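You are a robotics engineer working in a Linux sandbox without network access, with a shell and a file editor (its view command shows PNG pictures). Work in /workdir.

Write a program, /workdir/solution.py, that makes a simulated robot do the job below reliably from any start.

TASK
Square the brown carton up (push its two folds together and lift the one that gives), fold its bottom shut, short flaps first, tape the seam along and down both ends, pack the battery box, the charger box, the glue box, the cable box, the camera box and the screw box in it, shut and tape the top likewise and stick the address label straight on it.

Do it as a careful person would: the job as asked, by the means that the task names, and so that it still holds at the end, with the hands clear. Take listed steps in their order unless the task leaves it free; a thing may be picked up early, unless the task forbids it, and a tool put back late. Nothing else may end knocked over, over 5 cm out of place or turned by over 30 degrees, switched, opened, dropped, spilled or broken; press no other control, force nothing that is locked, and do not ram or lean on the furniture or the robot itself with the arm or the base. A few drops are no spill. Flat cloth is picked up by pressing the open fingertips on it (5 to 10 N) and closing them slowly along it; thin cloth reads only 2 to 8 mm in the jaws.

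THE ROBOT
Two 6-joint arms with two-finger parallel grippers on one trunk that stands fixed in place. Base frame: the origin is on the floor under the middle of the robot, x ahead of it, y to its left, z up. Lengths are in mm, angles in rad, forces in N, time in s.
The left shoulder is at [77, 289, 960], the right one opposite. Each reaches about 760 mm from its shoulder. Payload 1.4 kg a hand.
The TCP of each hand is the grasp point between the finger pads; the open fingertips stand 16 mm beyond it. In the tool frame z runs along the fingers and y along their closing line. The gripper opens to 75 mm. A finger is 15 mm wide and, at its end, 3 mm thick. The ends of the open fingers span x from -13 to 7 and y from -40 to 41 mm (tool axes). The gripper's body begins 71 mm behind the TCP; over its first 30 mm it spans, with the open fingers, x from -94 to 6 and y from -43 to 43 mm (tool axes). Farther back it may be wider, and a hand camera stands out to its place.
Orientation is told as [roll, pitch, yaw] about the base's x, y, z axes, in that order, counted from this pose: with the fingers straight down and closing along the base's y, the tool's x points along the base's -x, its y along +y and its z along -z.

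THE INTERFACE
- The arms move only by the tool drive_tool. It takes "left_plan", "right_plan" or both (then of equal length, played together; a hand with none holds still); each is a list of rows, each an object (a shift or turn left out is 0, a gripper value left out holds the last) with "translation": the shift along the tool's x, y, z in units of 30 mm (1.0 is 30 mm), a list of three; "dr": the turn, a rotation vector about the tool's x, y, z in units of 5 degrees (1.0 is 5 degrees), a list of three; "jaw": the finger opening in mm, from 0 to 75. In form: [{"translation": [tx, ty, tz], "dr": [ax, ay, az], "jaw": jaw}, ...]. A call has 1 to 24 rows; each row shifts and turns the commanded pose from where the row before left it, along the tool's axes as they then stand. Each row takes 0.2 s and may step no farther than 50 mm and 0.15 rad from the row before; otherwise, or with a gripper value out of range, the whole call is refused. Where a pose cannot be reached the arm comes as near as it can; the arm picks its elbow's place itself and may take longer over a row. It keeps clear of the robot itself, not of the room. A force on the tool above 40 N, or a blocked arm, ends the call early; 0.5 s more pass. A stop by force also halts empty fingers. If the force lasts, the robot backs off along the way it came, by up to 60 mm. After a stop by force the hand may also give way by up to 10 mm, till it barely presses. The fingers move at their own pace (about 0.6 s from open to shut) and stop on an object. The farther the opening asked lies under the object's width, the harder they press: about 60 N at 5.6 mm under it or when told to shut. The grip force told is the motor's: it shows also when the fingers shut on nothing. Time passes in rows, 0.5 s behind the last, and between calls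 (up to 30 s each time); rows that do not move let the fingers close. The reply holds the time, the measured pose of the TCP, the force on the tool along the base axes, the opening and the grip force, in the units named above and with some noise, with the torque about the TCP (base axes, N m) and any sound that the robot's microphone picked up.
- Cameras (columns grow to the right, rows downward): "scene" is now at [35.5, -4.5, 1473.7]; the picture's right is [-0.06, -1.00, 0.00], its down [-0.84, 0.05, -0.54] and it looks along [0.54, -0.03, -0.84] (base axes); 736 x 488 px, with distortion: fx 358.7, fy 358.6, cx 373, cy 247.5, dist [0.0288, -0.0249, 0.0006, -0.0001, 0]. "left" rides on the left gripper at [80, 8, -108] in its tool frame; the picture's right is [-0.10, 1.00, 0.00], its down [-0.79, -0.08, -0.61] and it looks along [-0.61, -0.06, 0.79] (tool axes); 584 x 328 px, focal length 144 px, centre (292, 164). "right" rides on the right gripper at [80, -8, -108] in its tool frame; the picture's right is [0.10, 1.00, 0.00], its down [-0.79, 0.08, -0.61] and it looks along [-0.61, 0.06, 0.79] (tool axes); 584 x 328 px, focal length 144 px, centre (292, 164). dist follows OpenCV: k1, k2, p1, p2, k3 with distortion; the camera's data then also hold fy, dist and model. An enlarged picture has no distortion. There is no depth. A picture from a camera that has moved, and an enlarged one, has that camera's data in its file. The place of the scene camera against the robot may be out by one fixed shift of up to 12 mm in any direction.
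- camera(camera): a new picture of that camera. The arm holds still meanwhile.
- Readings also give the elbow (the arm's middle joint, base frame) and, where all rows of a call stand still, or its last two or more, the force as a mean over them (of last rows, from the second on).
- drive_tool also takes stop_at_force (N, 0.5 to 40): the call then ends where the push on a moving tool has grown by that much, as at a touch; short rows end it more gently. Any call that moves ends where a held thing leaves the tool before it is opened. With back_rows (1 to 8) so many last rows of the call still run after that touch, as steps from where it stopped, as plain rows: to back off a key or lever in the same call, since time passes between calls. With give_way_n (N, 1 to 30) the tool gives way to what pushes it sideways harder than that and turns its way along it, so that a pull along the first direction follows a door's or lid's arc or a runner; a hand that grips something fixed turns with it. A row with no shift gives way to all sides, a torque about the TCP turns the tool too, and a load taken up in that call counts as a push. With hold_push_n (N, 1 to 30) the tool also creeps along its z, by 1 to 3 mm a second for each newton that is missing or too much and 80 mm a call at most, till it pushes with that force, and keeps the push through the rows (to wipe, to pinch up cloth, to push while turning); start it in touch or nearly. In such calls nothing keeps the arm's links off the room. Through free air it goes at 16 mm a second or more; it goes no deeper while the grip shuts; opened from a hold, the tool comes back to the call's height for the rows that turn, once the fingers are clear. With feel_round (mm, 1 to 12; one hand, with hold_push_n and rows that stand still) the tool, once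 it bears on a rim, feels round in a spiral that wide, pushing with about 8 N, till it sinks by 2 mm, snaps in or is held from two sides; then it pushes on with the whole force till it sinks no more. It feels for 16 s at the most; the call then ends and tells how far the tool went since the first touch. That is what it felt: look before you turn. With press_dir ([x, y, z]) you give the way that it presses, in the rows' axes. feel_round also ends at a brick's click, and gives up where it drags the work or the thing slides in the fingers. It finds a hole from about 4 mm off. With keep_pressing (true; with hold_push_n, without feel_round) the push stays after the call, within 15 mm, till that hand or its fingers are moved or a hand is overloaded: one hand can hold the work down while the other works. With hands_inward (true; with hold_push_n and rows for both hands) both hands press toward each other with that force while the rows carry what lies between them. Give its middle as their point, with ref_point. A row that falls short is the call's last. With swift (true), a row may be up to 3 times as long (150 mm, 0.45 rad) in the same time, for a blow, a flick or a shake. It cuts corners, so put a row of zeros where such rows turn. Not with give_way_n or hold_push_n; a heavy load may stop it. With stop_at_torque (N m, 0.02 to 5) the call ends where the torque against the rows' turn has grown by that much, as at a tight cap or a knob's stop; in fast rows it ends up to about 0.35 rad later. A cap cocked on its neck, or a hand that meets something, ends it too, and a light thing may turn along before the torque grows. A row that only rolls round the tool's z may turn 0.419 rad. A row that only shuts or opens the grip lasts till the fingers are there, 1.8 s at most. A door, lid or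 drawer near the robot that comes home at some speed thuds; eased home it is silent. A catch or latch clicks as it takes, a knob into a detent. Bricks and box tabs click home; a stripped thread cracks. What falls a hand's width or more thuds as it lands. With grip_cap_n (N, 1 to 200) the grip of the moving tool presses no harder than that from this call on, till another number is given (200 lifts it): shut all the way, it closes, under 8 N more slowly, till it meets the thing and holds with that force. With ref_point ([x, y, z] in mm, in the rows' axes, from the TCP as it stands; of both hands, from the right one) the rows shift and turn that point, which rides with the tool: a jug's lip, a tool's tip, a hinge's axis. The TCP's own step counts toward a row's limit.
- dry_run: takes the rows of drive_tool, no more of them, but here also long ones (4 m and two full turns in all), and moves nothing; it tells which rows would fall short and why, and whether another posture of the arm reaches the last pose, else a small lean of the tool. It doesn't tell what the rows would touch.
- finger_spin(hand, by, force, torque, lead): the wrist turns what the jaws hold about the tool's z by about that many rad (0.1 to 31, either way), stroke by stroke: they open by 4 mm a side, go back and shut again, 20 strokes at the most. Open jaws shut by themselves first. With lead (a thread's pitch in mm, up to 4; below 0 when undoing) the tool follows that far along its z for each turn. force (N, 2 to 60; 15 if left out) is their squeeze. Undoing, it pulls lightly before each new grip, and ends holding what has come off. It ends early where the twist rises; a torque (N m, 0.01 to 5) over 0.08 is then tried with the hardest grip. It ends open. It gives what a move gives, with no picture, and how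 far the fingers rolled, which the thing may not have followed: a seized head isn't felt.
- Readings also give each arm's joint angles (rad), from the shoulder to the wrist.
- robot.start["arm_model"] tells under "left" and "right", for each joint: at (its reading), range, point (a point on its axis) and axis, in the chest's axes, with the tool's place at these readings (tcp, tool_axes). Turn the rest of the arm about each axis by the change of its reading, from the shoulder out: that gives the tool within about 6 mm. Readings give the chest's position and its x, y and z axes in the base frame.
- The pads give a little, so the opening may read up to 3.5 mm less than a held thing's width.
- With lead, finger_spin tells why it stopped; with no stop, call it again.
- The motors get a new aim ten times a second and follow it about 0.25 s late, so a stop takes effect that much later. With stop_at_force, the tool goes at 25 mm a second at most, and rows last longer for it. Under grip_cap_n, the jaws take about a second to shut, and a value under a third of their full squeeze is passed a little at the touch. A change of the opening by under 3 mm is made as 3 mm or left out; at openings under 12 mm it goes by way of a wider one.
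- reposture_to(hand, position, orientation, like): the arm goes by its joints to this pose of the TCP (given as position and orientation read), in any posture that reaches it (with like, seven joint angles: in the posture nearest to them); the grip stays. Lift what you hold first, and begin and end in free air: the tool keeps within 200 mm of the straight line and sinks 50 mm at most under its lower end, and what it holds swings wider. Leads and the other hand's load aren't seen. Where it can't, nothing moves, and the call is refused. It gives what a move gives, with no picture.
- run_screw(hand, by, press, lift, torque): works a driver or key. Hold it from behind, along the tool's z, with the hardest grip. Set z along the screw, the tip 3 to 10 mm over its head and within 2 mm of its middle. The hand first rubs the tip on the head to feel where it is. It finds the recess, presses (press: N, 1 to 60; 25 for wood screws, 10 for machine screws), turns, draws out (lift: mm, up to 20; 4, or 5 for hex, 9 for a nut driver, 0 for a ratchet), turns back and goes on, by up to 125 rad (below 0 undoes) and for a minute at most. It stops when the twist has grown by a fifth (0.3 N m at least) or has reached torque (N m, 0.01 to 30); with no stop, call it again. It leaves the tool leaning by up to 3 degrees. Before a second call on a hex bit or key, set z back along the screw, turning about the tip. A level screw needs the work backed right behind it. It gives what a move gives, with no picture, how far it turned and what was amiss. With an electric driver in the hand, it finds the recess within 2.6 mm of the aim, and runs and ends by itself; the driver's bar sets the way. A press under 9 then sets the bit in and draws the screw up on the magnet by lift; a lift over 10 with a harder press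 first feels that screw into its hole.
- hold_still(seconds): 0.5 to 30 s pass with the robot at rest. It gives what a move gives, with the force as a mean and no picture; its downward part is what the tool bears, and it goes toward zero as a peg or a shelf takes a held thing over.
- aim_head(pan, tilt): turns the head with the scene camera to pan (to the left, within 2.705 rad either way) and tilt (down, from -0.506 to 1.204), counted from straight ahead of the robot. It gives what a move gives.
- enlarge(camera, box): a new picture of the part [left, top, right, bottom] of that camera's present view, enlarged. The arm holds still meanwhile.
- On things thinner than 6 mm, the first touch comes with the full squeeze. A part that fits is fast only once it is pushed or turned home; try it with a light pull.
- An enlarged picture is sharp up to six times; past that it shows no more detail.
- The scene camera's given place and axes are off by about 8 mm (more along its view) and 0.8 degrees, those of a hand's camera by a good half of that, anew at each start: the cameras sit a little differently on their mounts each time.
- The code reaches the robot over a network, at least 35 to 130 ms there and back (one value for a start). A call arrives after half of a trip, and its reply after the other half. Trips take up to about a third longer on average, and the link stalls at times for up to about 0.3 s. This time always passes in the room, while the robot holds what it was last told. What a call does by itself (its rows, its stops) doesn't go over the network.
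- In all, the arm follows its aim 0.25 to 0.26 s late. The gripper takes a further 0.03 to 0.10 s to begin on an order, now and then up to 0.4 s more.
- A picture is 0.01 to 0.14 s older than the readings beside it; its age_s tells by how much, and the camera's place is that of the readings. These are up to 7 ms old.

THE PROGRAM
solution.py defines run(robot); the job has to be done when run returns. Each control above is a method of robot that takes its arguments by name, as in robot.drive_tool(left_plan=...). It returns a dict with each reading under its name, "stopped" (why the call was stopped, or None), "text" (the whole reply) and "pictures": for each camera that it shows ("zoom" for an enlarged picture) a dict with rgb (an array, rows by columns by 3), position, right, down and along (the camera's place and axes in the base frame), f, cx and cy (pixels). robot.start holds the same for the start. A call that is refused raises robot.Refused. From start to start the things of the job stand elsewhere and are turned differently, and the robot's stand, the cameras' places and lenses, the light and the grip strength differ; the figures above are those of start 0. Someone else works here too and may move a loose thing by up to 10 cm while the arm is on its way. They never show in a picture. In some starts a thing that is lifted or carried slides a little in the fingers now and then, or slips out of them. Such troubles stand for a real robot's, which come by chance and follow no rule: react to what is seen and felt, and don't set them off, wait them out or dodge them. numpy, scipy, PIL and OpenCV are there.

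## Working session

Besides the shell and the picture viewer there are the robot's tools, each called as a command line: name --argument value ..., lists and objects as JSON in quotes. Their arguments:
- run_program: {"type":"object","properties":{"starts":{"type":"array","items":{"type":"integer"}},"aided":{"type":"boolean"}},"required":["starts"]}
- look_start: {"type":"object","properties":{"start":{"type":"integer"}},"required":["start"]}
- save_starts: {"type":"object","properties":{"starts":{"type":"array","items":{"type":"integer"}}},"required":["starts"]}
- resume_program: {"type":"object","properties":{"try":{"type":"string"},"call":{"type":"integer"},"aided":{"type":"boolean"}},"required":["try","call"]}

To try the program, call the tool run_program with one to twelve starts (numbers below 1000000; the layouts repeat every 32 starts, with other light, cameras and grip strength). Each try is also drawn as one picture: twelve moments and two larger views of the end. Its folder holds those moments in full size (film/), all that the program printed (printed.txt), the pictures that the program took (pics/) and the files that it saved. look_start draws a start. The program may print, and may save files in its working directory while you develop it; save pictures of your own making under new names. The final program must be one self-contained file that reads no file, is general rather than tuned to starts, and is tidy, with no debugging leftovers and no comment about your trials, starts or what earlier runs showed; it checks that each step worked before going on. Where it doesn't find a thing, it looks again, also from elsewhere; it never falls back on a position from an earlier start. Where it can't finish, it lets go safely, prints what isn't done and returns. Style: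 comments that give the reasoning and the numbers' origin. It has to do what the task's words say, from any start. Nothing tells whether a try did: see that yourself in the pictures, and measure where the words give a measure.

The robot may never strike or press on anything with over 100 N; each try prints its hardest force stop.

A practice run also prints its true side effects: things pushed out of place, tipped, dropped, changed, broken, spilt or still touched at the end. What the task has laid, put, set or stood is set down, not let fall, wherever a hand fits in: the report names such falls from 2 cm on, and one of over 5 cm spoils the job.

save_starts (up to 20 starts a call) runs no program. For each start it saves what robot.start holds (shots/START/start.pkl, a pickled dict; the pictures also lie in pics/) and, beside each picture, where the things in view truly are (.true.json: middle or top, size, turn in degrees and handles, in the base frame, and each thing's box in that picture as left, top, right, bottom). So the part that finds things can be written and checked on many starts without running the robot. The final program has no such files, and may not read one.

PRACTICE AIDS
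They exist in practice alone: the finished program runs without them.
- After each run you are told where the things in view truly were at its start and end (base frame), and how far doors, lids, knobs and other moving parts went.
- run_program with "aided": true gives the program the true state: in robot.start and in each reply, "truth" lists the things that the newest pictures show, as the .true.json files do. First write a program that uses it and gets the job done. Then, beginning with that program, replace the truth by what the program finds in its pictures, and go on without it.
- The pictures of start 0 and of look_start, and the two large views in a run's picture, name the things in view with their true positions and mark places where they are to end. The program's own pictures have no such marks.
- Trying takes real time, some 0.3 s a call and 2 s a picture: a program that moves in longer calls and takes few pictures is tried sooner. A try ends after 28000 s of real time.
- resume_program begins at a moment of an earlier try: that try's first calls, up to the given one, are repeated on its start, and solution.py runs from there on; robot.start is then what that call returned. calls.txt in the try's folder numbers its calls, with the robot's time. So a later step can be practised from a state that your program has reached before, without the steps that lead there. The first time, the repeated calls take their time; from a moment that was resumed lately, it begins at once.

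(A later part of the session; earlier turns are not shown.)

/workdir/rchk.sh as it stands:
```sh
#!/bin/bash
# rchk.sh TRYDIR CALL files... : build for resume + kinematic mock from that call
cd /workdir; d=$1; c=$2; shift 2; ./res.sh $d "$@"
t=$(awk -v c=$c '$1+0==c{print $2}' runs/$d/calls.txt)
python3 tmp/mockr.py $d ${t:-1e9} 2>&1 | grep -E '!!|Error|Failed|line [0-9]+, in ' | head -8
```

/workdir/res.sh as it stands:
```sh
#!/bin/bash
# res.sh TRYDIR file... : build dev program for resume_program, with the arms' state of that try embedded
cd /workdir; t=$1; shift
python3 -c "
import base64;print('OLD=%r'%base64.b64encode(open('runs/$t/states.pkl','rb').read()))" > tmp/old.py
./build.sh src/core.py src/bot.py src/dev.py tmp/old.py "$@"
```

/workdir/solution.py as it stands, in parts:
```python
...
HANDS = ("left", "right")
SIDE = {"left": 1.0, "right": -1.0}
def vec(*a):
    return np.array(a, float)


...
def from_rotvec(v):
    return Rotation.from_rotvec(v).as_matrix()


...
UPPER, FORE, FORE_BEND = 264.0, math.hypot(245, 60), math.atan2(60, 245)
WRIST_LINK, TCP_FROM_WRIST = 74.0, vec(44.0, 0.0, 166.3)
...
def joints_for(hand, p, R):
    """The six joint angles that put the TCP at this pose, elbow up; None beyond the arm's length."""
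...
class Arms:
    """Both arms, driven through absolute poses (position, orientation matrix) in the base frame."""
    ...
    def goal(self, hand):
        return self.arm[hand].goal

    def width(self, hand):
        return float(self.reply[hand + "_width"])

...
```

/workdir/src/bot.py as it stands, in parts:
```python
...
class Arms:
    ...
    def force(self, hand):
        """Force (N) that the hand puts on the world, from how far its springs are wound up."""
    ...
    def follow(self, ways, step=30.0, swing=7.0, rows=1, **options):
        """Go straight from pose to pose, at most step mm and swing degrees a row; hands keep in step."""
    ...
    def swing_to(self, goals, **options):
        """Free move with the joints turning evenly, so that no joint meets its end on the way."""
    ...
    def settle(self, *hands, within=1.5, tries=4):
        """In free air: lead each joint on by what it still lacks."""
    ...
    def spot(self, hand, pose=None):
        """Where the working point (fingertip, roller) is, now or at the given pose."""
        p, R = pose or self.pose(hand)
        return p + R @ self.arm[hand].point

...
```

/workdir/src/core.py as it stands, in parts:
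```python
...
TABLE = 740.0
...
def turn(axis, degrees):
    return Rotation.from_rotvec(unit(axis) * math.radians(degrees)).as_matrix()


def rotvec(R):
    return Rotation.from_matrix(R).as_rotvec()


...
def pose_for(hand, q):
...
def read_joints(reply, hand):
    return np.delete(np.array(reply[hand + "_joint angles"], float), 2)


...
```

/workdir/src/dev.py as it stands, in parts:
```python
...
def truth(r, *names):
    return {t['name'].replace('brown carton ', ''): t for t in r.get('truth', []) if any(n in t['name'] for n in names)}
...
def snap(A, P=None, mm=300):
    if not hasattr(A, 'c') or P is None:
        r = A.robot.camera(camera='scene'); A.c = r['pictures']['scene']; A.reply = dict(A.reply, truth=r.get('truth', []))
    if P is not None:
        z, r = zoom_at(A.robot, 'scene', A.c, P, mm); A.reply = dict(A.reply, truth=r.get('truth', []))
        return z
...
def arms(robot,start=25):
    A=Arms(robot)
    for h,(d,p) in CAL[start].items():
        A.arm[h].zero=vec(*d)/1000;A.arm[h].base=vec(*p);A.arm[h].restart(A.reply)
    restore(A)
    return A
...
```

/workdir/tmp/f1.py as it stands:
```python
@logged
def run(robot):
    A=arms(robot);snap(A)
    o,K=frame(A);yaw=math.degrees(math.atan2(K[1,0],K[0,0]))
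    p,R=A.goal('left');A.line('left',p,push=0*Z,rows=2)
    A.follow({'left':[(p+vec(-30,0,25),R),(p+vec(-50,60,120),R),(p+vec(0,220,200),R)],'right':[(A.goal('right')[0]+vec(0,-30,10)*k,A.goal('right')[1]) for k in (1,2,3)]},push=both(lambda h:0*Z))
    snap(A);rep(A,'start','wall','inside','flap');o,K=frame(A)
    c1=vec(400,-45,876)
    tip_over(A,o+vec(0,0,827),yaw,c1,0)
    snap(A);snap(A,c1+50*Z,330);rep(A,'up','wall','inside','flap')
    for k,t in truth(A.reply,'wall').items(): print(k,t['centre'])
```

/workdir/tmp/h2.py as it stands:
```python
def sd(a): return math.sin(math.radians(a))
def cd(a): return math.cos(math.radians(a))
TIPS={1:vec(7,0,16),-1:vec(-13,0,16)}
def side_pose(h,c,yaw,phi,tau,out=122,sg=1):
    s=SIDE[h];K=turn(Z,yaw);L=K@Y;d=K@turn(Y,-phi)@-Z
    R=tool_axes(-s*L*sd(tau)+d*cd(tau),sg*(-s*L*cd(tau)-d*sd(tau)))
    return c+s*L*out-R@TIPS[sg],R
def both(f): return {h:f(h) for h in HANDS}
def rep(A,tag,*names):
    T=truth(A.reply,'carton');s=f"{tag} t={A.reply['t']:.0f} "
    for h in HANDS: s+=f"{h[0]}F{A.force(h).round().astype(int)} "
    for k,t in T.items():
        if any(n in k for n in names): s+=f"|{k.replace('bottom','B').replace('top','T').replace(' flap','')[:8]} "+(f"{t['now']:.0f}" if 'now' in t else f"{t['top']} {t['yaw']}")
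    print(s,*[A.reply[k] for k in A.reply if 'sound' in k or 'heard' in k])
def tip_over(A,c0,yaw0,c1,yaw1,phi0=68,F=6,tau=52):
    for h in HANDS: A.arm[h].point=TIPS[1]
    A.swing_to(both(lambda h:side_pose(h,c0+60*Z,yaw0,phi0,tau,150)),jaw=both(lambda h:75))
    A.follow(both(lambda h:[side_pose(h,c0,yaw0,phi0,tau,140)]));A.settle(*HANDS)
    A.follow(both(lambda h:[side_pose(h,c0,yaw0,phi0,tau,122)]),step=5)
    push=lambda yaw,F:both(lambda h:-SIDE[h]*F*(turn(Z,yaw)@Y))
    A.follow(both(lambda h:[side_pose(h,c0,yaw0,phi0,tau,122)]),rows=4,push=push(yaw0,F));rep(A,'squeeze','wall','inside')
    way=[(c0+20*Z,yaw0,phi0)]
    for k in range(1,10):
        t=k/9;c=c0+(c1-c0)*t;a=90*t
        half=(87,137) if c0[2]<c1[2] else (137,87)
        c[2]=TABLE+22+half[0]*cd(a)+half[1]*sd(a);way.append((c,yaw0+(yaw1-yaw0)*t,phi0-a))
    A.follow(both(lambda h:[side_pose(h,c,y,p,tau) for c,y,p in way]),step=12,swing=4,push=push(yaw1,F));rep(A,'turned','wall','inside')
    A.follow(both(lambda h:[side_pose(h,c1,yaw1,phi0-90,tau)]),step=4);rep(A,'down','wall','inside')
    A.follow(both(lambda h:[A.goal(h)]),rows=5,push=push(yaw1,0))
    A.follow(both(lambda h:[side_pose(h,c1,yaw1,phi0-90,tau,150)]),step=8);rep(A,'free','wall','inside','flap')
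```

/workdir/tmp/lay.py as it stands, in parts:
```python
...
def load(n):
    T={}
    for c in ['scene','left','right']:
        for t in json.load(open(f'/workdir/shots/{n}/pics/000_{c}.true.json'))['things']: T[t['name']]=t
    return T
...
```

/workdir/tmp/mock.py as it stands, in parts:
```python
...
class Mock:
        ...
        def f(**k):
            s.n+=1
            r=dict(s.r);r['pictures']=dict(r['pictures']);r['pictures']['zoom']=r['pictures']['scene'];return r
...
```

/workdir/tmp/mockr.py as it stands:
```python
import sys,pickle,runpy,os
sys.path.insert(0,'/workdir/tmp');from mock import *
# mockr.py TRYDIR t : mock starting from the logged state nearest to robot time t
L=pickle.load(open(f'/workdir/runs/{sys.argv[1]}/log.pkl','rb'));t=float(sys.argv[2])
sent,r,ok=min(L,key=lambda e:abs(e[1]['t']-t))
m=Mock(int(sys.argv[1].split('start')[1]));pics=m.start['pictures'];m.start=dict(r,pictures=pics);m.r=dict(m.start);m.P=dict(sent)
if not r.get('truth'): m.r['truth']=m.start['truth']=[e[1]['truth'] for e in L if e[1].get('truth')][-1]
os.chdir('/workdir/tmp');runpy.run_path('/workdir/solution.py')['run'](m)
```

View /workdir/runs/029_start25/film.png

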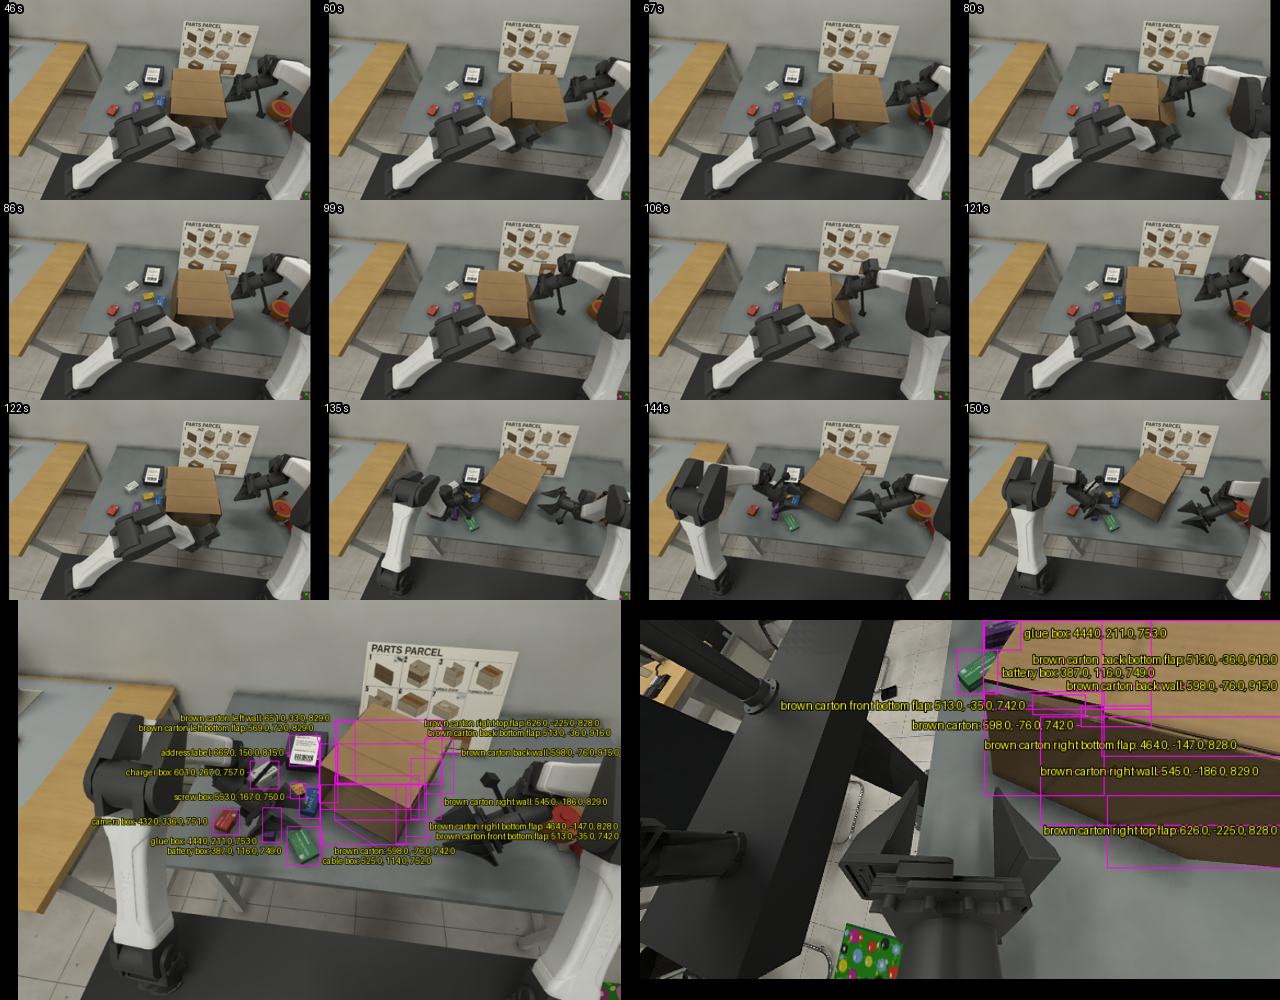

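```bash
cd /workdir; cat >> src/dev.py <<'E'
OBST={}
def hand_balls(h,p,R,w):
    B=[]
    for s in (1,-1):
        B+=[(-8,s*(w/2+1),12,4),(2,s*(w/2+1),12,4),(-20,s*(w/2+3),-15,6),(0,s*(w/2+3),-15,6),(-45,s*(w/2+4),-50,8),(-3,s*(w/2+4),-50,8)]
    for z,r in ((-81,38),(-100,38),(-135,28),(-166,25)):
        B+=[(-44+r*math.cos(a),r*.85*math.sin(a),z,12) for a in np.arange(0,6.2,.785)]
    B+=[(30,0,-112,10),(55,0,-112,10),(85,0,-112,24)]
    B=np.array(B,float);P=p+B[:,:3]@R.T;r=B[:,3];q=joints_for(h,p,R)
    if q is not None:
        Ar=from_rotvec(-SIDE[h]*q[0]*Z);b=vec(60,300*SIDE[h],960);fore=q[1]+q[2]-FORE_BEND
        e=b+Ar@vec(20+UPPER*math.sin(q[1]),0,UPPER*math.cos(q[1]));w4=e+Ar@vec(FORE*math.sin(fore),0,FORE*math.cos(fore));w5=p-R@TCP_FROM_WRIST
        P=np.vstack([P,w5,w4,e+(w4-e)*.75,e+(w4-e)*.5,e+(w4-e)*.25,e]);r=np.r_[r,42,40,40,42,45,50]
    return P,r
def clearance(h,p,R,w,box):
    c,K,half=box;P,r=hand_balls(h,p,R,w);d=np.abs((P-c)@K)-half
    dist=np.linalg.norm(np.maximum(d,0),axis=1)+np.minimum(d.max(1),0)-r;i=dist.argmin();return dist[i],i
E
cat >> src/dev.py <<'E'
if 'MOCK' in globals():
    _play2=Arms.play
    def _checked(self,paths,**k):
        import traceback
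        where=[f"{f.name}:{f.lineno}" for f in traceback.extract_stack() if 'solution' in f.filename][1:-1]
        w={h:max(self.width(h),(k.get('jaw') or {}).get(h,0)) for h in HANDS}
        for h,path in paths.items():
            for name,box in list(OBST.items())+[('table',(vec(600,0,690),np.eye(3),vec(400,900,44)))]:
                d,i,j=min((*clearance(h,*g,w[h],box),j) for j,g in enumerate(path))
                if d<0: print(f'!! {h} hits {name} by {-d:.0f} ball {i} row {j}/{len(path)}',path[j][0].round(),*where[-3:])
        worst=(1e9,)
        for j in range(len(next(iter(paths.values())))):
            (P,r),(Q,s)=(hand_balls(h,*(paths[h][j] if h in paths else self.goal(h)),w[h]) for h in HANDS)
            D=np.linalg.norm(P[:,None]-Q[None],axis=2)-r[:,None]-s[None];worst=min(worst,(D.min(),j,np.unravel_index(D.argmin(),D.shape)))
        if worst[0]<25: print(f'!! arms {worst[0]:.0f} apart row {worst[1]} balls',*worst[2],*where[-3:])
        return _play2(self,paths,**k)
    Arms.play=_checked
E
sed -i "s#runpy.run_path('/workdir/solution.py')#runpy.run_path('/workdir/solution.py',init_globals={'MOCK':1})#" tmp/mock.py tmp/mockr.py
sed -i "s/^    c1=vec(400,-45,876)/    c1=vec(400,-45,876);OBST['carton']=(o+vec(0,0,827),K,vec(137,120,87))/" tmp/f1.py
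sed -i "s/^    way=\[(c0+20/    OBST.clear();way=[(c0+20/" tmp/h2.py
./rchk.sh 021_start25 77 tmp/h2.py tmp/f1.py
```

```text
!! left hits carton by 16 ball 7 row 8/26 [409.  58. 907.] run:500 tip_over:478 swing_to:303
```

```bash
cd /workdir; sed -i "s/(p+vec(0,220,200),R)\]/(p+vec(0,330,200),R)]/" tmp/f1.py; ./rchk.sh 021_start25 77 tmp/h2.py tmp/f1.py
```

```text
(no output)
```

resume_program --try "021_start25" --call 77 --aided true

```text
start 25: the program ran to its end; ended at 152 s after 19 calls; force stops 0; side effects: order carton back is still touched; picture: runs/030_start25/film.png
truly, at the start (base frame, mm): battery box middle [387.0, 116.0, 749.0], turned -144.0 degrees; brown carton inside top [445.0, -105.0, 828.0], turned -90.0 degrees; charger box middle [601.0, 267.0, 757.0], turned 140.0 degrees; glue box middle [444.0, 211.0, 753.0], turned -178.0 degrees; cable box middle [515.0, 85.0, 752.0], turned -2.0 degrees; camera box middle [432.0, 336.0, 751.0], turned -15.0 degrees; screw box middle [550.0, 158.0, 750.0], turned -67.0 degrees; address label middle [665.0, 150.0, 815.0], turned -90.0 degrees; brown carton left bottom flap middle [400.0, -70.0, 749.0], turned to 0.0 degrees (shut 90.0, open 0.0); brown carton front bottom flap middle [396.0, -105.0, 742.0], turned to 0.0 degrees (shut 90.0, open 0.0); brown carton left wall middle [490.0, -70.0, 749.0], turned to 2.0 degrees (shut 90.0, open 0.0); brown carton back bottom flap middle [396.0, -275.0, 752.0], turned to 0.0 degrees (shut 90.0, open 0.0); brown carton back wall middle [490.0, -275.0, 752.0], turned to 178.0 degrees (shut 90.0, open 0.0); brown carton left top flap middle [580.0, -70.0, 749.0], turned to 0.0 degrees (shut 90.0, open 0.0); brown carton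 front top flap middle [584.0, -105.0, 742.0], turned to 0.0 degrees (shut 90.0, open 0.0); brown carton back top flap middle [584.0, -275.0, 752.0], turned to 0.0 degrees (shut 90.0, open 0.0)
truly, at the end (base frame, mm): brown carton middle [452.0, -59.0, 742.0], turned -89.0 degrees; battery box middle [387.0, 116.0, 749.0], turned -144.0 degrees; brown carton inside top [407.0, -60.0, 828.0], turned -89.0 degrees; charger box middle [601.0, 267.0, 757.0], turned 140.0 degrees; glue box middle [444.0, 211.0, 753.0], turned -178.0 degrees; cable box middle [515.0, 95.0, 752.0], turned 4.0 degrees; camera box middle [432.0, 336.0, 751.0], turned -15.0 degrees; screw box middle [550.0, 158.0, 750.0], turned -67.0 degrees; address label middle [665.0, 150.0, 815.0], turned -90.0 degrees; brown carton left bottom flap middle [360.0, 48.0, 828.0], turned to 0.1 degrees (shut 90.0, open 0.0); brown carton left wall middle [450.0, 50.0, 828.0], turned to 81.6 degrees (shut 90.0, open 0.0); brown carton right wall middle [455.0, -193.0, 827.0], turned to 81.6 degrees (shut 90.0, open 0.0); brown carton right bottom flap middle [365.0, -195.0, 827.0], turned to 0.5 degrees (shut 90.0, open 0.0); brown carton back wall middle [452.0, -84.0, 914.0], turned to 98.4 degrees (shut 90.0, open 0.0); brown carton back bottom flap middle [359.0, -86.0, 914.0], turned to 0.0 degrees (shut 90.0, open 0.0); brown carton left top flap middle [540.0, 52.0, 828.0], turned to 0.8 degrees (shut 90.0, open 0.0)
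truly, parts that move: brown carton left bottom flap turns from 90 (shut) to 0 (open) degrees: 0 at the start, 0 to 0.1 on the way, 0.1 at the end; brown carton front bottom flap turns from 90 (shut) to 0 (open) degrees: 0 at the start, 0 to 0.7 on the way, 0.7 at the end; brown carton left wall turns from 90 (shut) to 0 (open) degrees: 2 at the start, 2 to 93.4 on the way, 81.6 at the end; brown carton back bottom flap turns from 90 (shut) to 0 (open) degrees: 0 at the start, 0 to 0 on the way, 0 at the end; brown carton back wall turns from 90 (shut) to 0 (open) degrees: 178 at the start, 86.6 to 178 on the way, 98.4 at the end; brown carton left top flap turns from 90 (shut) to 0 (open) degrees: 0 at the start, 0 to 0.8 on the way, 0.8 at the end; brown carton front top flap turns from 90 (shut) to 0 (open) degrees: 0 at the start, 0 to 0 on the way, 0 at the end; brown carton back top flap turns from 90 (shut) to 0 (open) degrees: 0 at the start, 0 to 0 on the way, 0 at the end
restored 122.2 122.2
start t=128 lF[ 2  0 -2] rF[ 0  0 -1] |inside [466.0, -78.0, 828.0] -86.0|right wa 93|right B -0|left B 0|right T 0|left wal 93|back B 0|back wal 87
squeeze t=140 lF[ 0 -5  0] rF[-1  6  0] |inside [466.0, -77.0, 828.0] -87.0|left wal 90|right wa 90|back wal 90
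turned t=147 lF[-2 -2 -4] rF[-3  1 -5] |inside [407.0, -60.0, 828.0] -89.0|left wal 92|right wa 92|back wal 88
down t=149 lF[ 1 -8 -9] rF[ -2   2 -10] |inside [407.0, -60.0, 828.0] -89.0|left wal 93|right wa 93|back wal 87
free t=152 lF[0 0 0] rF[ -1   1 -13] |inside [407.0, -60.0, 828.0] -89.0|left B 0|left wal 82|right wa 82|right B 0|back wal 98|back B 0|left T 1|right T 0
up t=152 lF[0 0 0] rF[ -1   1 -13] |inside [407.0, -60.0, 828.0] -89.0|left B 0|left wal 82|right wa 82|right B 0|back wal 98|back B 0|left T 1
left wall [450.0, 50.0, 828.0]
right wall [455.0, -193.0, 827.0]
back wall [452.0, -84.0, 914.0]
```

```bash
cd /workdir; ls runs/030_start25/film; python3 - <<'E'
import pickle
exec(open('/workdir/src/core.py').read());np.set_printoptions(precision=0,suppress=True)
L=pickle.load(open('/workdir/runs/030_start25/log.pkl','rb'));S=pickle.load(open('/workdir/runs/030_start25/states.pkl','rb'))[-len(L):]
for (sent,r,ok),s in zip(L,S):
    o=f"{r['t']:.1f}"
    for h in HANDS:
        a=s[1][h];p,R=pose_for(h,read_joints(r,h)+a['zero']);p=p+a['base']
        o+=f" {p+R@vec(7,0,16)} {a['goal'][0]+a['goal'][1]@vec(7,0,16)} {np.degrees(rotvec(R@a['goal'][1].T))}"
    print(o)
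E
```

```text
00_121s.png
01_122s.png
02_122s.png
03_128s.png
04_128s.png
05_135s.png
06_135s.png
07_146s.png
08_146s.png
09_152s.png
10_152s.png
11_152s.png
123.7 [ 372. -110.  743.] [ 361. -121.  745.] [ 2. -1.  1.] [ 475. -264.  888.] [ 477. -269.  885.] [1. 1. 0.]
127.5 [360. 207. 948.] [361. 209. 945.] [-0. -0. -0.] [ 483. -360.  912.] [ 477. -359.  915.] [-1. -1.  0.]
133.9 [501.  76. 886.] [500.  75. 887.] [0. 0. 0.] [ 522. -225.  884.] [ 521. -224.  887.] [-0.  1.  0.]
135.2 [502.  65. 827.] [501.  65. 827.] [-0. -0. -0.] [ 522. -215.  828.] [ 521. -215.  827.] [-0.  1. -0.]
135.9 [502.  65. 827.] [501.  65. 827.] [-0.  0. -0.] [ 524. -216.  830.] [ 521. -215.  827.] [-0. -1. -0.]
136.7 [502.  65. 827.] [501.  65. 827.] [-0.  0. -0.] [ 518. -214.  824.] [ 521. -215.  827.] [0. 1. 0.]
137.5 [502.  65. 827.] [501.  65. 827.] [-0.  0. -0.] [ 521. -215.  828.] [ 521. -215.  827.] [ 0. -1. -0.]
138.9 [503.  47. 826.] [502.  47. 827.] [ 0. -0.  0.] [ 520. -197.  826.] [ 519. -197.  827.] [-0. -1. -0.]
140.3 [502.  45. 826.] [502.  47. 827.] [-0.  0. -0.] [ 518. -195.  826.] [ 519. -197.  827.] [ 0.  0. -0.]
147.4 [412.  66. 929.] [400.  77. 899.] [-7. -5.  0.] [ 420. -153.  935.] [ 400. -167.  899.] [ 7. -5. -2.]
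149.2 [412.  68. 926.] [400.  77. 876.] [-10.  -5.   1.] [ 421. -152.  933.] [ 400. -167.  876.] [10. -5. -4.]
150.8 [406.  79. 883.] [400.  77. 876.] [-3. -1.  1.] [ 421. -155.  932.] [ 400. -167.  876.] [11. -6. -4.]
152.2 [400. 105. 877.] [400. 105. 876.] [-0.  0.  0.] [ 422. -186.  932.] [ 400. -195.  876.] [10. -5. -4.]
```

View /workdir/runs/030_start25/film.png

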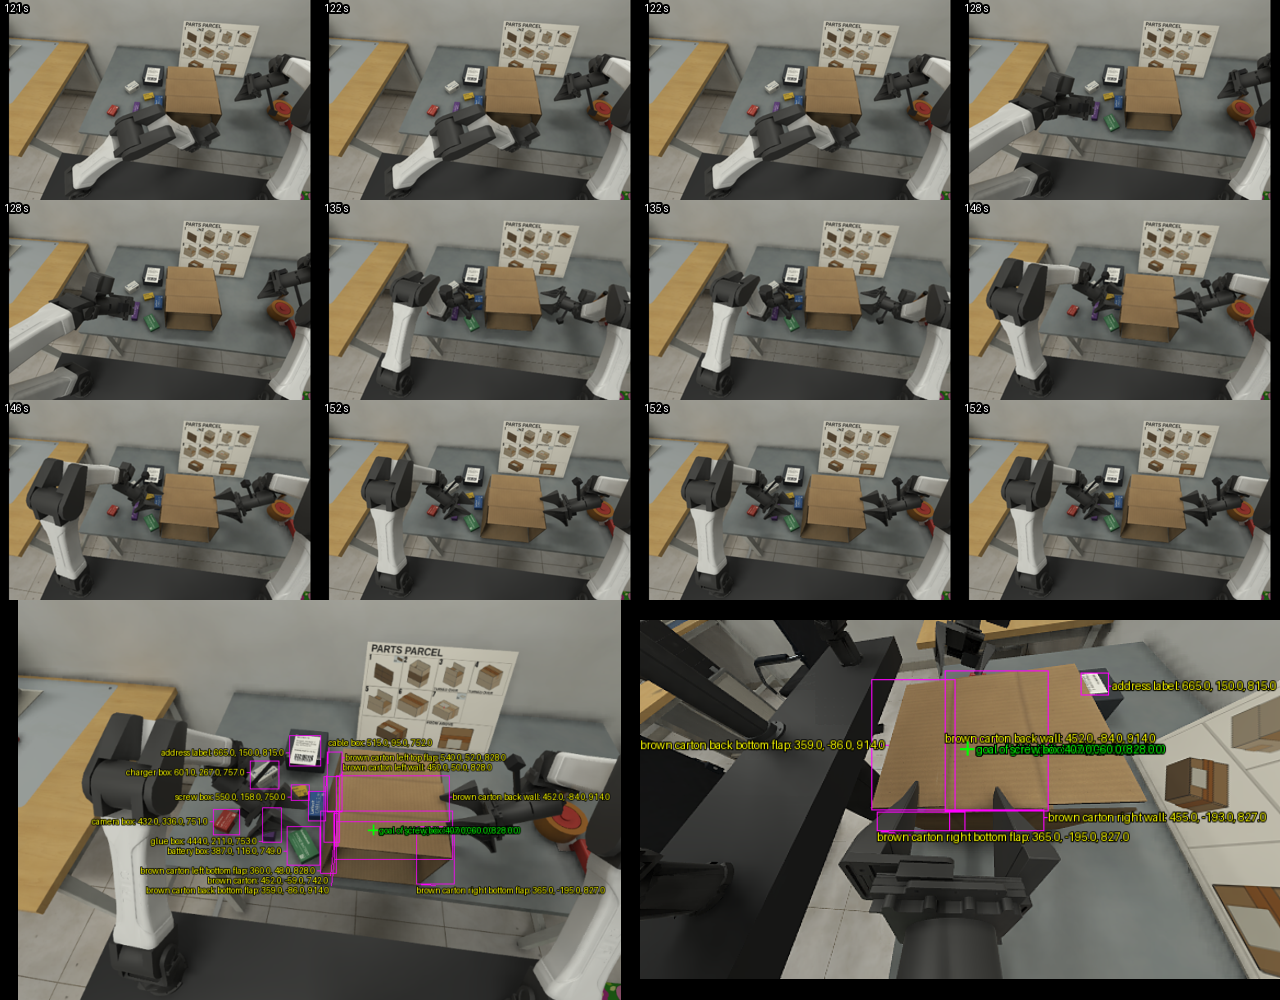

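```bash
cd /workdir; tail -20 runs/030_start25/calls.txt | head -14; cat > tmp/f2.py <<'E'
@logged
def run(robot):
    A=arms(robot);snap(A)
    L=turn(Z,4)@Y
    for F in (6,10,15,20):
        A.follow(both(lambda h:[A.goal(h)]),rows=3,push=both(lambda h:-SIDE[h]*F*L));rep(A,F,'left wall','inside')
        A.follow(both(lambda h:[(A.goal(h)[0]+20*Z,A.goal(h)[1])]),step=5);rep(A,'  up','left wall','inside');print([A.spot(h).round() for h in HANDS])
        A.follow(both(lambda h:[(A.goal(h)[0]-20*Z,A.goal(h)[1])]),step=5)
E
./rchk.sh 030_start25 88 tmp/h2.py tmp/f2.py
```

```text
77 122.2 s drive_tool
78 122.3 s camera
79 123.7 s drive_tool
80 127.5 s drive_tool
81 127.6 s camera
82 133.1 s drive_tool
83 133.9 s drive_tool
84 135.2 s drive_tool
85 135.9 s drive_tool
86 136.7 s drive_tool
87 137.5 s drive_tool
88 138.9 s drive_tool
89 140.3 s drive_tool
90 145.8 s drive_tool
```

resume_program --try "030_start25" --call 88 --aided true

```text
start 25: the program ran to its end; ended at 155 s after 13 calls; force stops 0; side effects: order carton right is still touched; order carton left is still touched; picture: runs/031_start25/film.png
truly, at the start (base frame, mm): battery box middle [387.0, 116.0, 749.0], turned -144.0 degrees; brown carton inside top [445.0, -105.0, 828.0], turned -90.0 degrees; charger box middle [601.0, 267.0, 757.0], turned 140.0 degrees; glue box middle [444.0, 211.0, 753.0], turned -178.0 degrees; cable box middle [515.0, 85.0, 752.0], turned -2.0 degrees; camera box middle [432.0, 336.0, 751.0], turned -15.0 degrees; screw box middle [550.0, 158.0, 750.0], turned -67.0 degrees; address label middle [665.0, 150.0, 815.0], turned -90.0 degrees; brown carton left bottom flap middle [400.0, -70.0, 749.0], turned to 0.0 degrees (shut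 90.0, open 0.0); brown carton front bottom flap middle [396.0, -105.0, 742.0], turned to 0.0 degrees (shut 90.0, open 0.0); brown carton left wall middle [490.0, -70.0, 749.0], turned to 2.0 degrees (shut 90.0, open 0.0); brown carton back bottom flap middle [396.0, -275.0, 752.0], turned to 0.0 degrees (shut 90.0, open 0.0); brown carton back wall middle [490.0, -275.0, 752.0], turned to 178.0 degrees (shut 90.0, open 0.0); brown carton left top flap middle [580.0, -70.0, 749.0], turned to 0.0 degrees (shut 90.0, open 0.0); brown carton front top flap middle [584.0, -105.0, 742.0], turned to 0.0 degrees (shut 90.0, open 0.0); brown carton back top flap middle [584.0, -275.0, 752.0], turned to 0.0 degrees (shut 90.0, open 0.0)
truly, at the end (base frame, mm): brown carton middle [513.0, -74.0, 742.0], turned -88.0 degrees; battery box middle [387.0, 116.0, 749.0], turned -144.0 degrees; brown carton inside top [468.0, -76.0, 829.0], turned -88.0 degrees; charger box middle [601.0, 267.0, 757.0], turned 140.0 degrees; glue box middle [444.0, 211.0, 753.0], turned -178.0 degrees; cable box middle [515.0, 95.0, 752.0], turned 4.0 degrees; camera box middle [432.0, 336.0, 751.0], turned -15.0 degrees; screw box middle [550.0, 158.0, 750.0], turned -67.0 degrees; address label middle [665.0, 150.0, 815.0], turned -90.0 degrees; brown carton right wall middle [517.0, -194.0, 829.0], turned to 91.2 degrees (shut 90.0, open 0.0); brown carton left wall middle [507.0, 50.0, 829.0], turned to 91.2 degrees (shut 90.0, open 0.0); brown carton left bottom flap middle [417.0, 46.0, 828.0], turned to 0.1 degrees (shut 90.0, open 0.0); brown carton right bottom flap middle [428.0, -198.0, 828.0], turned to -0.1 degrees (shut 90.0, open 0.0); brown carton right top flap middle [607.0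, -190.0, 830.0], turned to 0.0 degrees (shut 90.0, open 0.0); brown carton left top flap middle [597.0, 53.0, 830.0], turned to 0.8 degrees (shut 90.0, open 0.0); brown carton back wall middle [511.0, -70.0, 916.0], turned to 88.8 degrees (shut 90.0, open 0.0)
truly, parts that move: brown carton left bottom flap turns from 90 (shut) to 0 (open) degrees: 0 at the start, 0 to 0.1 on the way, 0.1 at the end; brown carton front bottom flap turns from 90 (shut) to 0 (open) degrees: 0 at the start, 0 to 0.7 on the way, 0.7 at the end; brown carton left wall turns from 90 (shut) to 0 (open) degrees: 2 at the start, 2 to 93.4 on the way, 91.2 at the end; brown carton back bottom flap turns from 90 (shut) to 0 (open) degrees: 0 at the start, 0 to 0 on the way, 0 at the end; brown carton back wall turns from 90 (shut) to 0 (open) degrees: 178 at the start, 86.6 to 178 on the way, 88.8 at the end; brown carton left top flap turns from 90 (shut) to 0 (open) degrees: 0 at the start, 0 to 0.8 on the way, 0.8 at the end; brown carton front top flap turns from 90 (shut) to 0 (open) degrees: 0 at the start, 0 to 0 on the way, 0 at the end; brown carton back top flap turns from 90 (shut) to 0 (open) degrees: 0 at the start, 0 to 0 on the way, 0 at the end
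restored 138.9 138.9
6 t=140 lF[ 0 -4  0] rF[-1  6  0] |inside [466.0, -77.0, 829.0] -87.0|left wal 90
  up t=142 lF[ 0 -6  0] rF[1 5 2] |inside [466.0, -77.0, 840.0] -86.0|left wal 90
[array([499.,  46., 842.]), array([ 515., -194.,  840.])]
10 t=144 lF[-1 -8  0] rF[-2  8 -1] |inside [469.0, -78.0, 829.0] -86.0|left wal 90
  up t=146 lF[ 0 -9  0] rF[-1  9  1] |inside [465.0, -78.0, 843.0] -87.0|left wal 91
[array([501.,  45., 843.]), array([ 515., -193.,  841.])]
15 t=148 lF[  0 -12   0] rF[-2 13 -1] |inside [469.0, -78.0, 829.0] -86.0|left wal 91
  up t=150 lF[  0 -13   1] rF[-1 13  1] |inside [465.0, -76.0, 843.0] -87.0|left wal 91
[array([501.,  44., 843.]), array([ 513., -190.,  842.])]
20 t=152 lF[ -1 -16   1] rF[-3 17 -1] |inside [469.0, -77.0, 829.0] -87.0|left wal 91
  up t=154 lF[  0 -17   1] rF[-1 18  1] |inside [465.0, -75.0, 843.0] -88.0|left wal 91
[array([501.,  43., 842.]), array([ 512., -188.,  843.])]
```

```bash
cd /workdir; python3 - <<'E'
s=open('tmp/h2.py').read()
a=s.index("def tip_over");s=s[:a]+'''def seize(A,c0,yaw0,phi0=68,tau=52):
    for h in HANDS: A.arm[h].point=TIPS[1]
    A.swing_to(both(lambda h:side_pose(h,c0+60*Z,yaw0,phi0,tau,150)),jaw=both(lambda h:75))
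    A.follow(both(lambda h:[side_pose(h,c0,yaw0,phi0,tau,140)]));A.settle(*HANDS,within=3)
    A.follow(both(lambda h:[side_pose(h,c0,yaw0,phi0,tau,122)]),step=5)
def tip_over(A,c0,yaw0,c1,yaw1,phi0=68,F=12,tau=52):
    push=lambda yaw,F,up=0:both(lambda h:-SIDE[h]*F*(turn(Z,yaw)@Y)+up*Z)
    A.follow(both(lambda h:[side_pose(h,c0,yaw0,phi0,tau,121)]),rows=4,push=push(yaw0,F));rep(A,'squeeze','left wall','inside')
    OBST.clear();way=[(c0+25*Z,yaw0,phi0)]
    for k in range(1,10):
        t=k/9;c=c0+(c1-c0)*t;a=90*t
        half=(87,137) if c0[2]<c1[2] else (137,87)
        c[2]=TABLE+25+half[0]*cd(a)+half[1]*sd(a);way.append((c,yaw0+(yaw1-yaw0)*t,phi0-a))
    for part in (way[:1],way[1:4],way[4:7],way[7:]):
        A.follow(both(lambda h:[side_pose(h,c,y,p,tau,121) for c,y,p in part]),step=12,swing=4,push=push(part[-1][1],F,.6));rep(A,'turn','left wall','inside')
        print('   ',[A.spot(h).round() for h in HANDS],[t['centre'] for t in truth(A.reply,'left wall','right wall').values()])
    A.follow(both(lambda h:[side_pose(h,c1,yaw1,phi0-90,tau,121)]),step=4,push=push(yaw1,F));rep(A,'down','left wall','inside')
    A.follow(both(lambda h:[A.goal(h)]),rows=5,push=push(yaw1,0))
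    A.follow(both(lambda h:[side_pose(h,c1,yaw1,phi0-90,tau,150)]),step=8);rep(A,'free','left wall','inside','flap')
'''
open('tmp/h2.py','w').write(s)
E
cat > tmp/f2.py <<'E'
@logged
def run(robot):
    A=arms(robot);snap(A)
    c1=vec(400,-45,876)
    tip_over(A,vec(510.5,-75,827),4,c1,0)
    snap(A);rep(A,'up','left wall','inside','flap')
E
./rchk.sh 030_start25 88 tmp/h2.py tmp/f2.py
```

```text
(no output)
```

resume_program --try "030_start25" --call 88 --aided true

```text
start 25: the program ran to its end; ended at 154 s after 10 calls; force stops 0; side effects: order carton back is still touched; picture: runs/032_start25/film.png
truly, at the start (base frame, mm): battery box middle [387.0, 116.0, 749.0], turned -144.0 degrees; brown carton inside top [445.0, -105.0, 828.0], turned -90.0 degrees; charger box middle [601.0, 267.0, 757.0], turned 140.0 degrees; glue box middle [444.0, 211.0, 753.0], turned -178.0 degrees; cable box middle [515.0, 85.0, 752.0], turned -2.0 degrees; camera box middle [432.0, 336.0, 751.0], turned -15.0 degrees; screw box middle [550.0, 158.0, 750.0], turned -67.0 degrees; address label middle [665.0, 150.0, 815.0], turned -90.0 degrees; brown carton left bottom flap middle [400.0, -70.0, 749.0], turned to 0.0 degrees (shut 90.0, open 0.0); brown carton front bottom flap middle [396.0, -105.0, 742.0], turned to 0.0 degrees (shut 90.0, open 0.0); brown carton left wall middle [490.0, -70.0, 749.0], turned to 2.0 degrees (shut 90.0, open 0.0); brown carton back bottom flap middle [396.0, -275.0, 752.0], turned to 0.0 degrees (shut 90.0, open 0.0); brown carton back wall middle [490.0, -275.0, 752.0], turned to 178.0 degrees (shut 90.0, open 0.0); brown carton left top flap middle [580.0, -70.0, 749.0], turned to 0.0 degrees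 (shut 90.0, open 0.0); brown carton front top flap middle [584.0, -105.0, 742.0], turned to 0.0 degrees (shut 90.0, open 0.0); brown carton back top flap middle [584.0, -275.0, 752.0], turned to 0.0 degrees (shut 90.0, open 0.0)
truly, at the end (base frame, mm): brown carton middle [439.0, 24.0, 758.0], turned -90.0 degrees; battery box middle [387.0, 116.0, 749.0], turned -144.0 degrees; brown carton inside top [394.0, 12.0, 844.0], turned -90.0 degrees; charger box middle [601.0, 267.0, 757.0], turned 140.0 degrees; glue box middle [444.0, 211.0, 753.0], turned -178.0 degrees; cable box middle [515.0, 102.0, 752.0], turned 0.0 degrees; camera box middle [432.0, 336.0, 751.0], turned -15.0 degrees; screw box middle [550.0, 158.0, 750.0], turned -67.0 degrees; address label middle [665.0, 150.0, 815.0], turned -90.0 degrees; brown carton left wall middle [439.0, 76.0, 829.0], turned to 44.5 degrees (shut 90.0, open 0.0); brown carton left bottom flap middle [349.0, 75.0, 828.0], turned to 0.6 degrees (shut 90.0, open 0.0); brown carton right wall middle [439.0, -165.0, 793.0], turned to 44.5 degrees (shut 90.0, open 0.0); brown carton back wall middle [439.0, -113.0, 863.0], turned to 135.5 degrees (shut 90.0, open 0.0); brown carton right bottom flap middle [349.0, -165.0, 793.0], turned to 0.1 degrees (shut 90.0, open 0.0); brown carton back bottom flap middle [345.0, -113.0, 863.0], turned to 0.1 degrees (shut 90.0, open 0.0); brown carton left top flap middle [528.0, 75.0, 828.0], turned to 0.8 degrees (shut 90.0, open 0.0)
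truly, parts that move: brown carton left bottom flap turns from 90 (shut) to 0 (open) degrees: 0 at the start, 0 to 0.6 on the way, 0.6 at the end; brown carton front bottom flap turns from 90 (shut) to 0 (open) degrees: 0 at the start, 0 to 0.7 on the way, 0.6 at the end; brown carton left wall turns from 90 (shut) to 0 (open) degrees: 2 at the start, 2 to 128.5 on the way, 44.5 at the end; brown carton back bottom flap turns from 90 (shut) to 0 (open) degrees: 0 at the start, 0 to 0.1 on the way, 0.1 at the end; brown carton back wall turns from 90 (shut) to 0 (open) degrees: 178 at the start, 51.5 to 178 on the way, 135.5 at the end; brown carton left top flap turns from 90 (shut) to 0 (open) degrees: 0 at the start, 0 to 0.8 on the way, 0.8 at the end; brown carton front top flap turns from 90 (shut) to 0 (open) degrees: 0 at the start, 0 to 0 on the way, 0 at the end; brown carton back top flap turns from 90 (shut) to 0 (open) degrees: 0 at the start, 0 to 0 on the way, 0 at the end
restored 138.9 138.9
squeeze t=140 lF[  0 -11   0] rF[-1 11  0] |left wal 90
turn t=142 lF[  0 -11   1] rF[ 0 11  1] |left wal 91
    [array([500.,  43., 850.]), array([ 514., -192.,  850.])] [[502.0, 48.0, 852.0], [516.0, -195.0, 851.0]]
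turn t=144 lF[ 0 -1  0] rF[1 1 0] |inside [453.0, -119.0, 886.0] -95.0|left wal 128
    [array([450.,  30., 922.]), array([ 462., -156.,  920.])] [[511.0, 28.0, 975.0], [493.0, -166.0, 830.0]]
turn t=147 lF[0 0 1] rF[-1  0  1] |inside [418.0, -104.0, 904.0] -99.0|left wal 125
    [array([422.,  42., 945.]), array([ 431., -150.,  939.])] [[480.0, 25.0, 1008.0], [453.0, -146.0, 838.0]]
turn t=149 lF[-1 -2  0] rF[-3  2 -5] |inside [402.0, -88.0, 882.0] -93.0|left wal 118
    [array([399.,  58., 920.]), array([ 418., -144.,  942.])] [[453.0, 46.0, 968.0], [444.0, -151.0, 827.0]]
down t=151 lF[ 1 -4 -1] rF[ -1   1 -10] |inside [403.0, -87.0, 881.0] -93.0|left wal 120
free t=154 lF[0 0 0] rF[0 0 0] |inside [394.0, 12.0, 844.0] -90.0|left wal 44|left B 1|right B 0|back B 0|left T 1
up t=154 lF[0 0 0] rF[0 0 0] |inside [394.0, 12.0, 844.0] -90.0|left wal 44|left B 1|right B 0|back B 0|left T 1
```

```bash
cd /workdir; cat > tmp/f3.py <<'E'
@logged
def run(robot):
    A=arms(robot);snap(A)
    c0=vec(510.5,-75,827);L=turn(Z,4)@Y
    def pr(tag):
        T=truth(A.reply,'left wall','right wall','left bottom','right bottom')
        print(tag,*[np.r_[A.spot(h).round(),A.force(h).round()].astype(int) for h in HANDS],*[np.array(T[k]['centre'],int) for k in ('left wall','right wall','right bottom flap') if k in T])
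    P=lambda c,p=68:both(lambda h:[side_pose(h,c,4,p,52,121)])
    A.follow(P(c0),rows=4,push=both(lambda h:-SIDE[h]*12*L));pr('sq')
    for dz in (8,16,24,32): A.follow(P(c0-dz*Z),step=4);pr(-dz)
    A.follow(P(c0),push=both(lambda h:0*L),step=8)
    A.follow(P(c0),rows=4,push=both(lambda h:-SIDE[h]*16*L));pr('sq')
    A.follow(P(c0+50*Z),step=5);pr('up')
    for a in (4,8,12,16,20,25,30): A.follow(P(c0+(50+a)*Z,68-a),swing=2);pr(a)
E
./rchk.sh 030_start25 88 tmp/h2.py tmp/f3.py
```

```text
(no output)
```

resume_program --try "030_start25" --call 88 --aided true

```text
start 25: the program ran to its end; ended at 158 s after 16 calls; force stops 0; side effects: order carton right is still touched; order carton left is still touched; order carton front bottom is still touched; picture: runs/033_start25/film.png
truly, at the start (base frame, mm): battery box middle [387.0, 116.0, 749.0], turned -144.0 degrees; brown carton inside top [445.0, -105.0, 828.0], turned -90.0 degrees; charger box middle [601.0, 267.0, 757.0], turned 140.0 degrees; glue box middle [444.0, 211.0, 753.0], turned -178.0 degrees; cable box middle [515.0, 85.0, 752.0], turned -2.0 degrees; camera box middle [432.0, 336.0, 751.0], turned -15.0 degrees; screw box middle [550.0, 158.0, 750.0], turned -67.0 degrees; address label middle [665.0, 150.0, 815.0], turned -90.0 degrees; brown carton left bottom flap middle [400.0, -70.0, 749.0], turned to 0.0 degrees (shut 90.0, open 0.0); brown carton front bottom flap middle [396.0, -105.0, 742.0], turned to 0.0 degrees (shut 90.0, open 0.0); brown carton left wall middle [490.0, -70.0, 749.0], turned to 2.0 degrees (shut 90.0, open 0.0); brown carton back bottom flap middle [396.0, -275.0, 752.0], turned to 0.0 degrees (shut 90.0, open 0.0); brown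 carton back wall middle [490.0, -275.0, 752.0], turned to 178.0 degrees (shut 90.0, open 0.0); brown carton left top flap middle [580.0, -70.0, 749.0], turned to 0.0 degrees (shut 90.0, open 0.0); brown carton front top flap middle [584.0, -105.0, 742.0], turned to 0.0 degrees (shut 90.0, open 0.0); brown carton back top flap middle [584.0, -275.0, 752.0], turned to 0.0 degrees (shut 90.0, open 0.0)
truly, at the end (base frame, mm): brown carton middle [506.0, -49.0, 819.0], turned -69.0 degrees; battery box middle [387.0, 116.0, 749.0], turned -144.0 degrees; brown carton inside top [445.0, -12.0, 885.0], turned -69.0 degrees; glue box middle [444.0, 211.0, 753.0], turned -178.0 degrees; cable box middle [515.0, 95.0, 752.0], turned 4.0 degrees; camera box middle [432.0, 336.0, 751.0], turned -15.0 degrees; screw box middle [550.0, 158.0, 750.0], turned -67.0 degrees; address label middle [665.0, 150.0, 815.0], turned -90.0 degrees; brown carton right bottom flap middle [459.0, -177.0, 983.0], turned to -0.1 degrees (shut 90.0, open 0.0); brown carton right wall middle [543.0, -145.0, 983.0], turned to 42.1 degrees (shut 90.0, open 0.0); brown carton left wall middle [477.0, 29.0, 827.0], turned to 42.1 degrees (shut 90.0, open 0.0); brown carton back wall middle [514.0, -67.0, 991.0], turned to 137.9 degrees (shut 90.0, open 0.0); brown carton back bottom flap middle [426.0, -100.0, 991.0], turned to 0.1 degrees (shut 90.0, open 0.0); brown carton left bottom flap middle [393.0, -3.0, 828.0], turned to 0.1 degrees (shut 90.0, open 0.0); brown carton left top flap middle [561.0, 61.0, 827.0], turned to 0.8 degrees (shut 90.0, open 0.0); brown carton front bottom flap middle [418.0, -82.0, 820.0], turned to 0.6 degrees (shut 90.0, open 0.0)
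truly, parts that move: brown carton left bottom flap turns from 90 (shut) to 0 (open) degrees: 0 at the start, 0 to 0.1 on the way, 0.1 at the end; brown carton front bottom flap turns from 90 (shut) to 0 (open) degrees: 0 at the start, 0 to 0.7 on the way, 0.6 at the end; brown carton left wall turns from 90 (shut) to 0 (open) degrees: 2 at the start, 2 to 91.8 on the way, 42.1 at the end; brown carton back bottom flap turns from 90 (shut) to 0 (open) degrees: 0 at the start, 0 to 0.1 on the way, 0.1 at the end; brown carton back wall turns from 90 (shut) to 0 (open) degrees: 178 at the start, 88.3 to 178 on the way, 137.9 at the end; brown carton left top flap turns from 90 (shut) to 0 (open) degrees: 0 at the start, 0 to 0.8 on the way, 0.8 at the end; brown carton front top flap turns from 90 (shut) to 0 (open) degrees: 0 at the start, 0 to 0 on the way, 0 at the end; brown carton back top flap turns from 90 (shut) to 0 (open) degrees: 0 at the start, 0 to 0 on the way, 0 at the end
restored 138.9 138.9
sq [501  43 827   0 -11   0] [ 516 -193  827   -1   11    0] [503  48 829] [ 517 -196  829] [ 427 -201  829]
-8 [503  42 826   0 -11  -1] [ 518 -193  825   -1   11   -2] [504  47 829] [ 519 -196  829] [ 429 -201  829]
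-16 [504  42 826   1 -11  -1] [ 521 -193  825   -2   11   -3] [506  47 829] [ 521 -196  829] [ 431 -202  828]
-24 [504  42 825   2 -12  -2] [ 522 -193  824   -2   11   -5] [507  47 829] [ 522 -196  829] [ 433 -202  828]
-32 [504  42 825   3 -13  -4] [ 523 -193  823   -2   11   -7] [509  47 829] [ 525 -196  829] [ 435 -202  828]
sq [499  42 826   0 -14   0] [ 512 -191  823    0   15    2] [508  48 829] [ 518 -195  829] [ 429 -199  829]
up [500  43 870   0 -13   1] [ 512 -191  872    0   15    2] [509  49 873] [ 518 -195  877] [ 428 -198  878]
4 [500  42 877   0 -14   1] [ 513 -191  878    0   15    1] [509  48 880] [ 519 -195  883] [ 429 -199  889]
8 [491  36 887   2 -14  -1] [ 515 -185  891   -2   12   -1] [482  43 829] [ 524 -188  895] [ 435 -204  895]
12 [470  12 895   0  -4   1] [ 500 -154  901   -3    1    1] [477  29 827] [ 546 -148  979] [ 463 -181  978]
16 [469   7 909   1  -3   0] [ 491 -151  903    0    1    1] [477  28 827] [ 545 -144  984] [ 461 -177  984]
20 [469   6 914   1  -2   0] [ 492 -152  907    0    1    0] [477  28 827] [ 545 -144  984] [ 461 -177  983]
25 [470   6 920   0  -2   0] [ 493 -152  916    0    2    0] [477  29 827] [ 545 -144  983] [ 461 -177  983]
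30 [470   6 927   1  -2   0] [ 494 -151  916    0    1    1] [477  29 827] [ 543 -145  983] [ 459 -177  983]
```

```bash
cd /workdir; tail -12 runs/033_start25/calls.txt; python3 - <<'E'
s=open('tmp/f3.py').read()
a=s.index("    A.follow(P(c0),rows=4")
s=s[:a]+'''    for i in range(3): A.reply=robot.hold_still(seconds=1);pr('hold')
    for dz in (58,66,74,90): A.follow(P(c0+dz*Z),step=4);pr(dz)
    for a in (2,4,6,8,10,12,16,20): A.follow(P(c0+90*Z,68-a),swing=2);pr(a)
'''
open('tmp/f4.py','w').write(s)
E
./rchk.sh 033_start25 97 tmp/h2.py tmp/f4.py
```

```text
93 143.6 s drive_tool
94 144.6 s drive_tool
95 146.0 s drive_tool
96 147.4 s drive_tool
97 150.0 s drive_tool
98 151.1 s drive_tool
99 152.1 s drive_tool
100 153.1 s drive_tool
101 154.1 s drive_tool
102 155.1 s drive_tool
103 156.3 s drive_tool
104 157.6 s drive_tool
```

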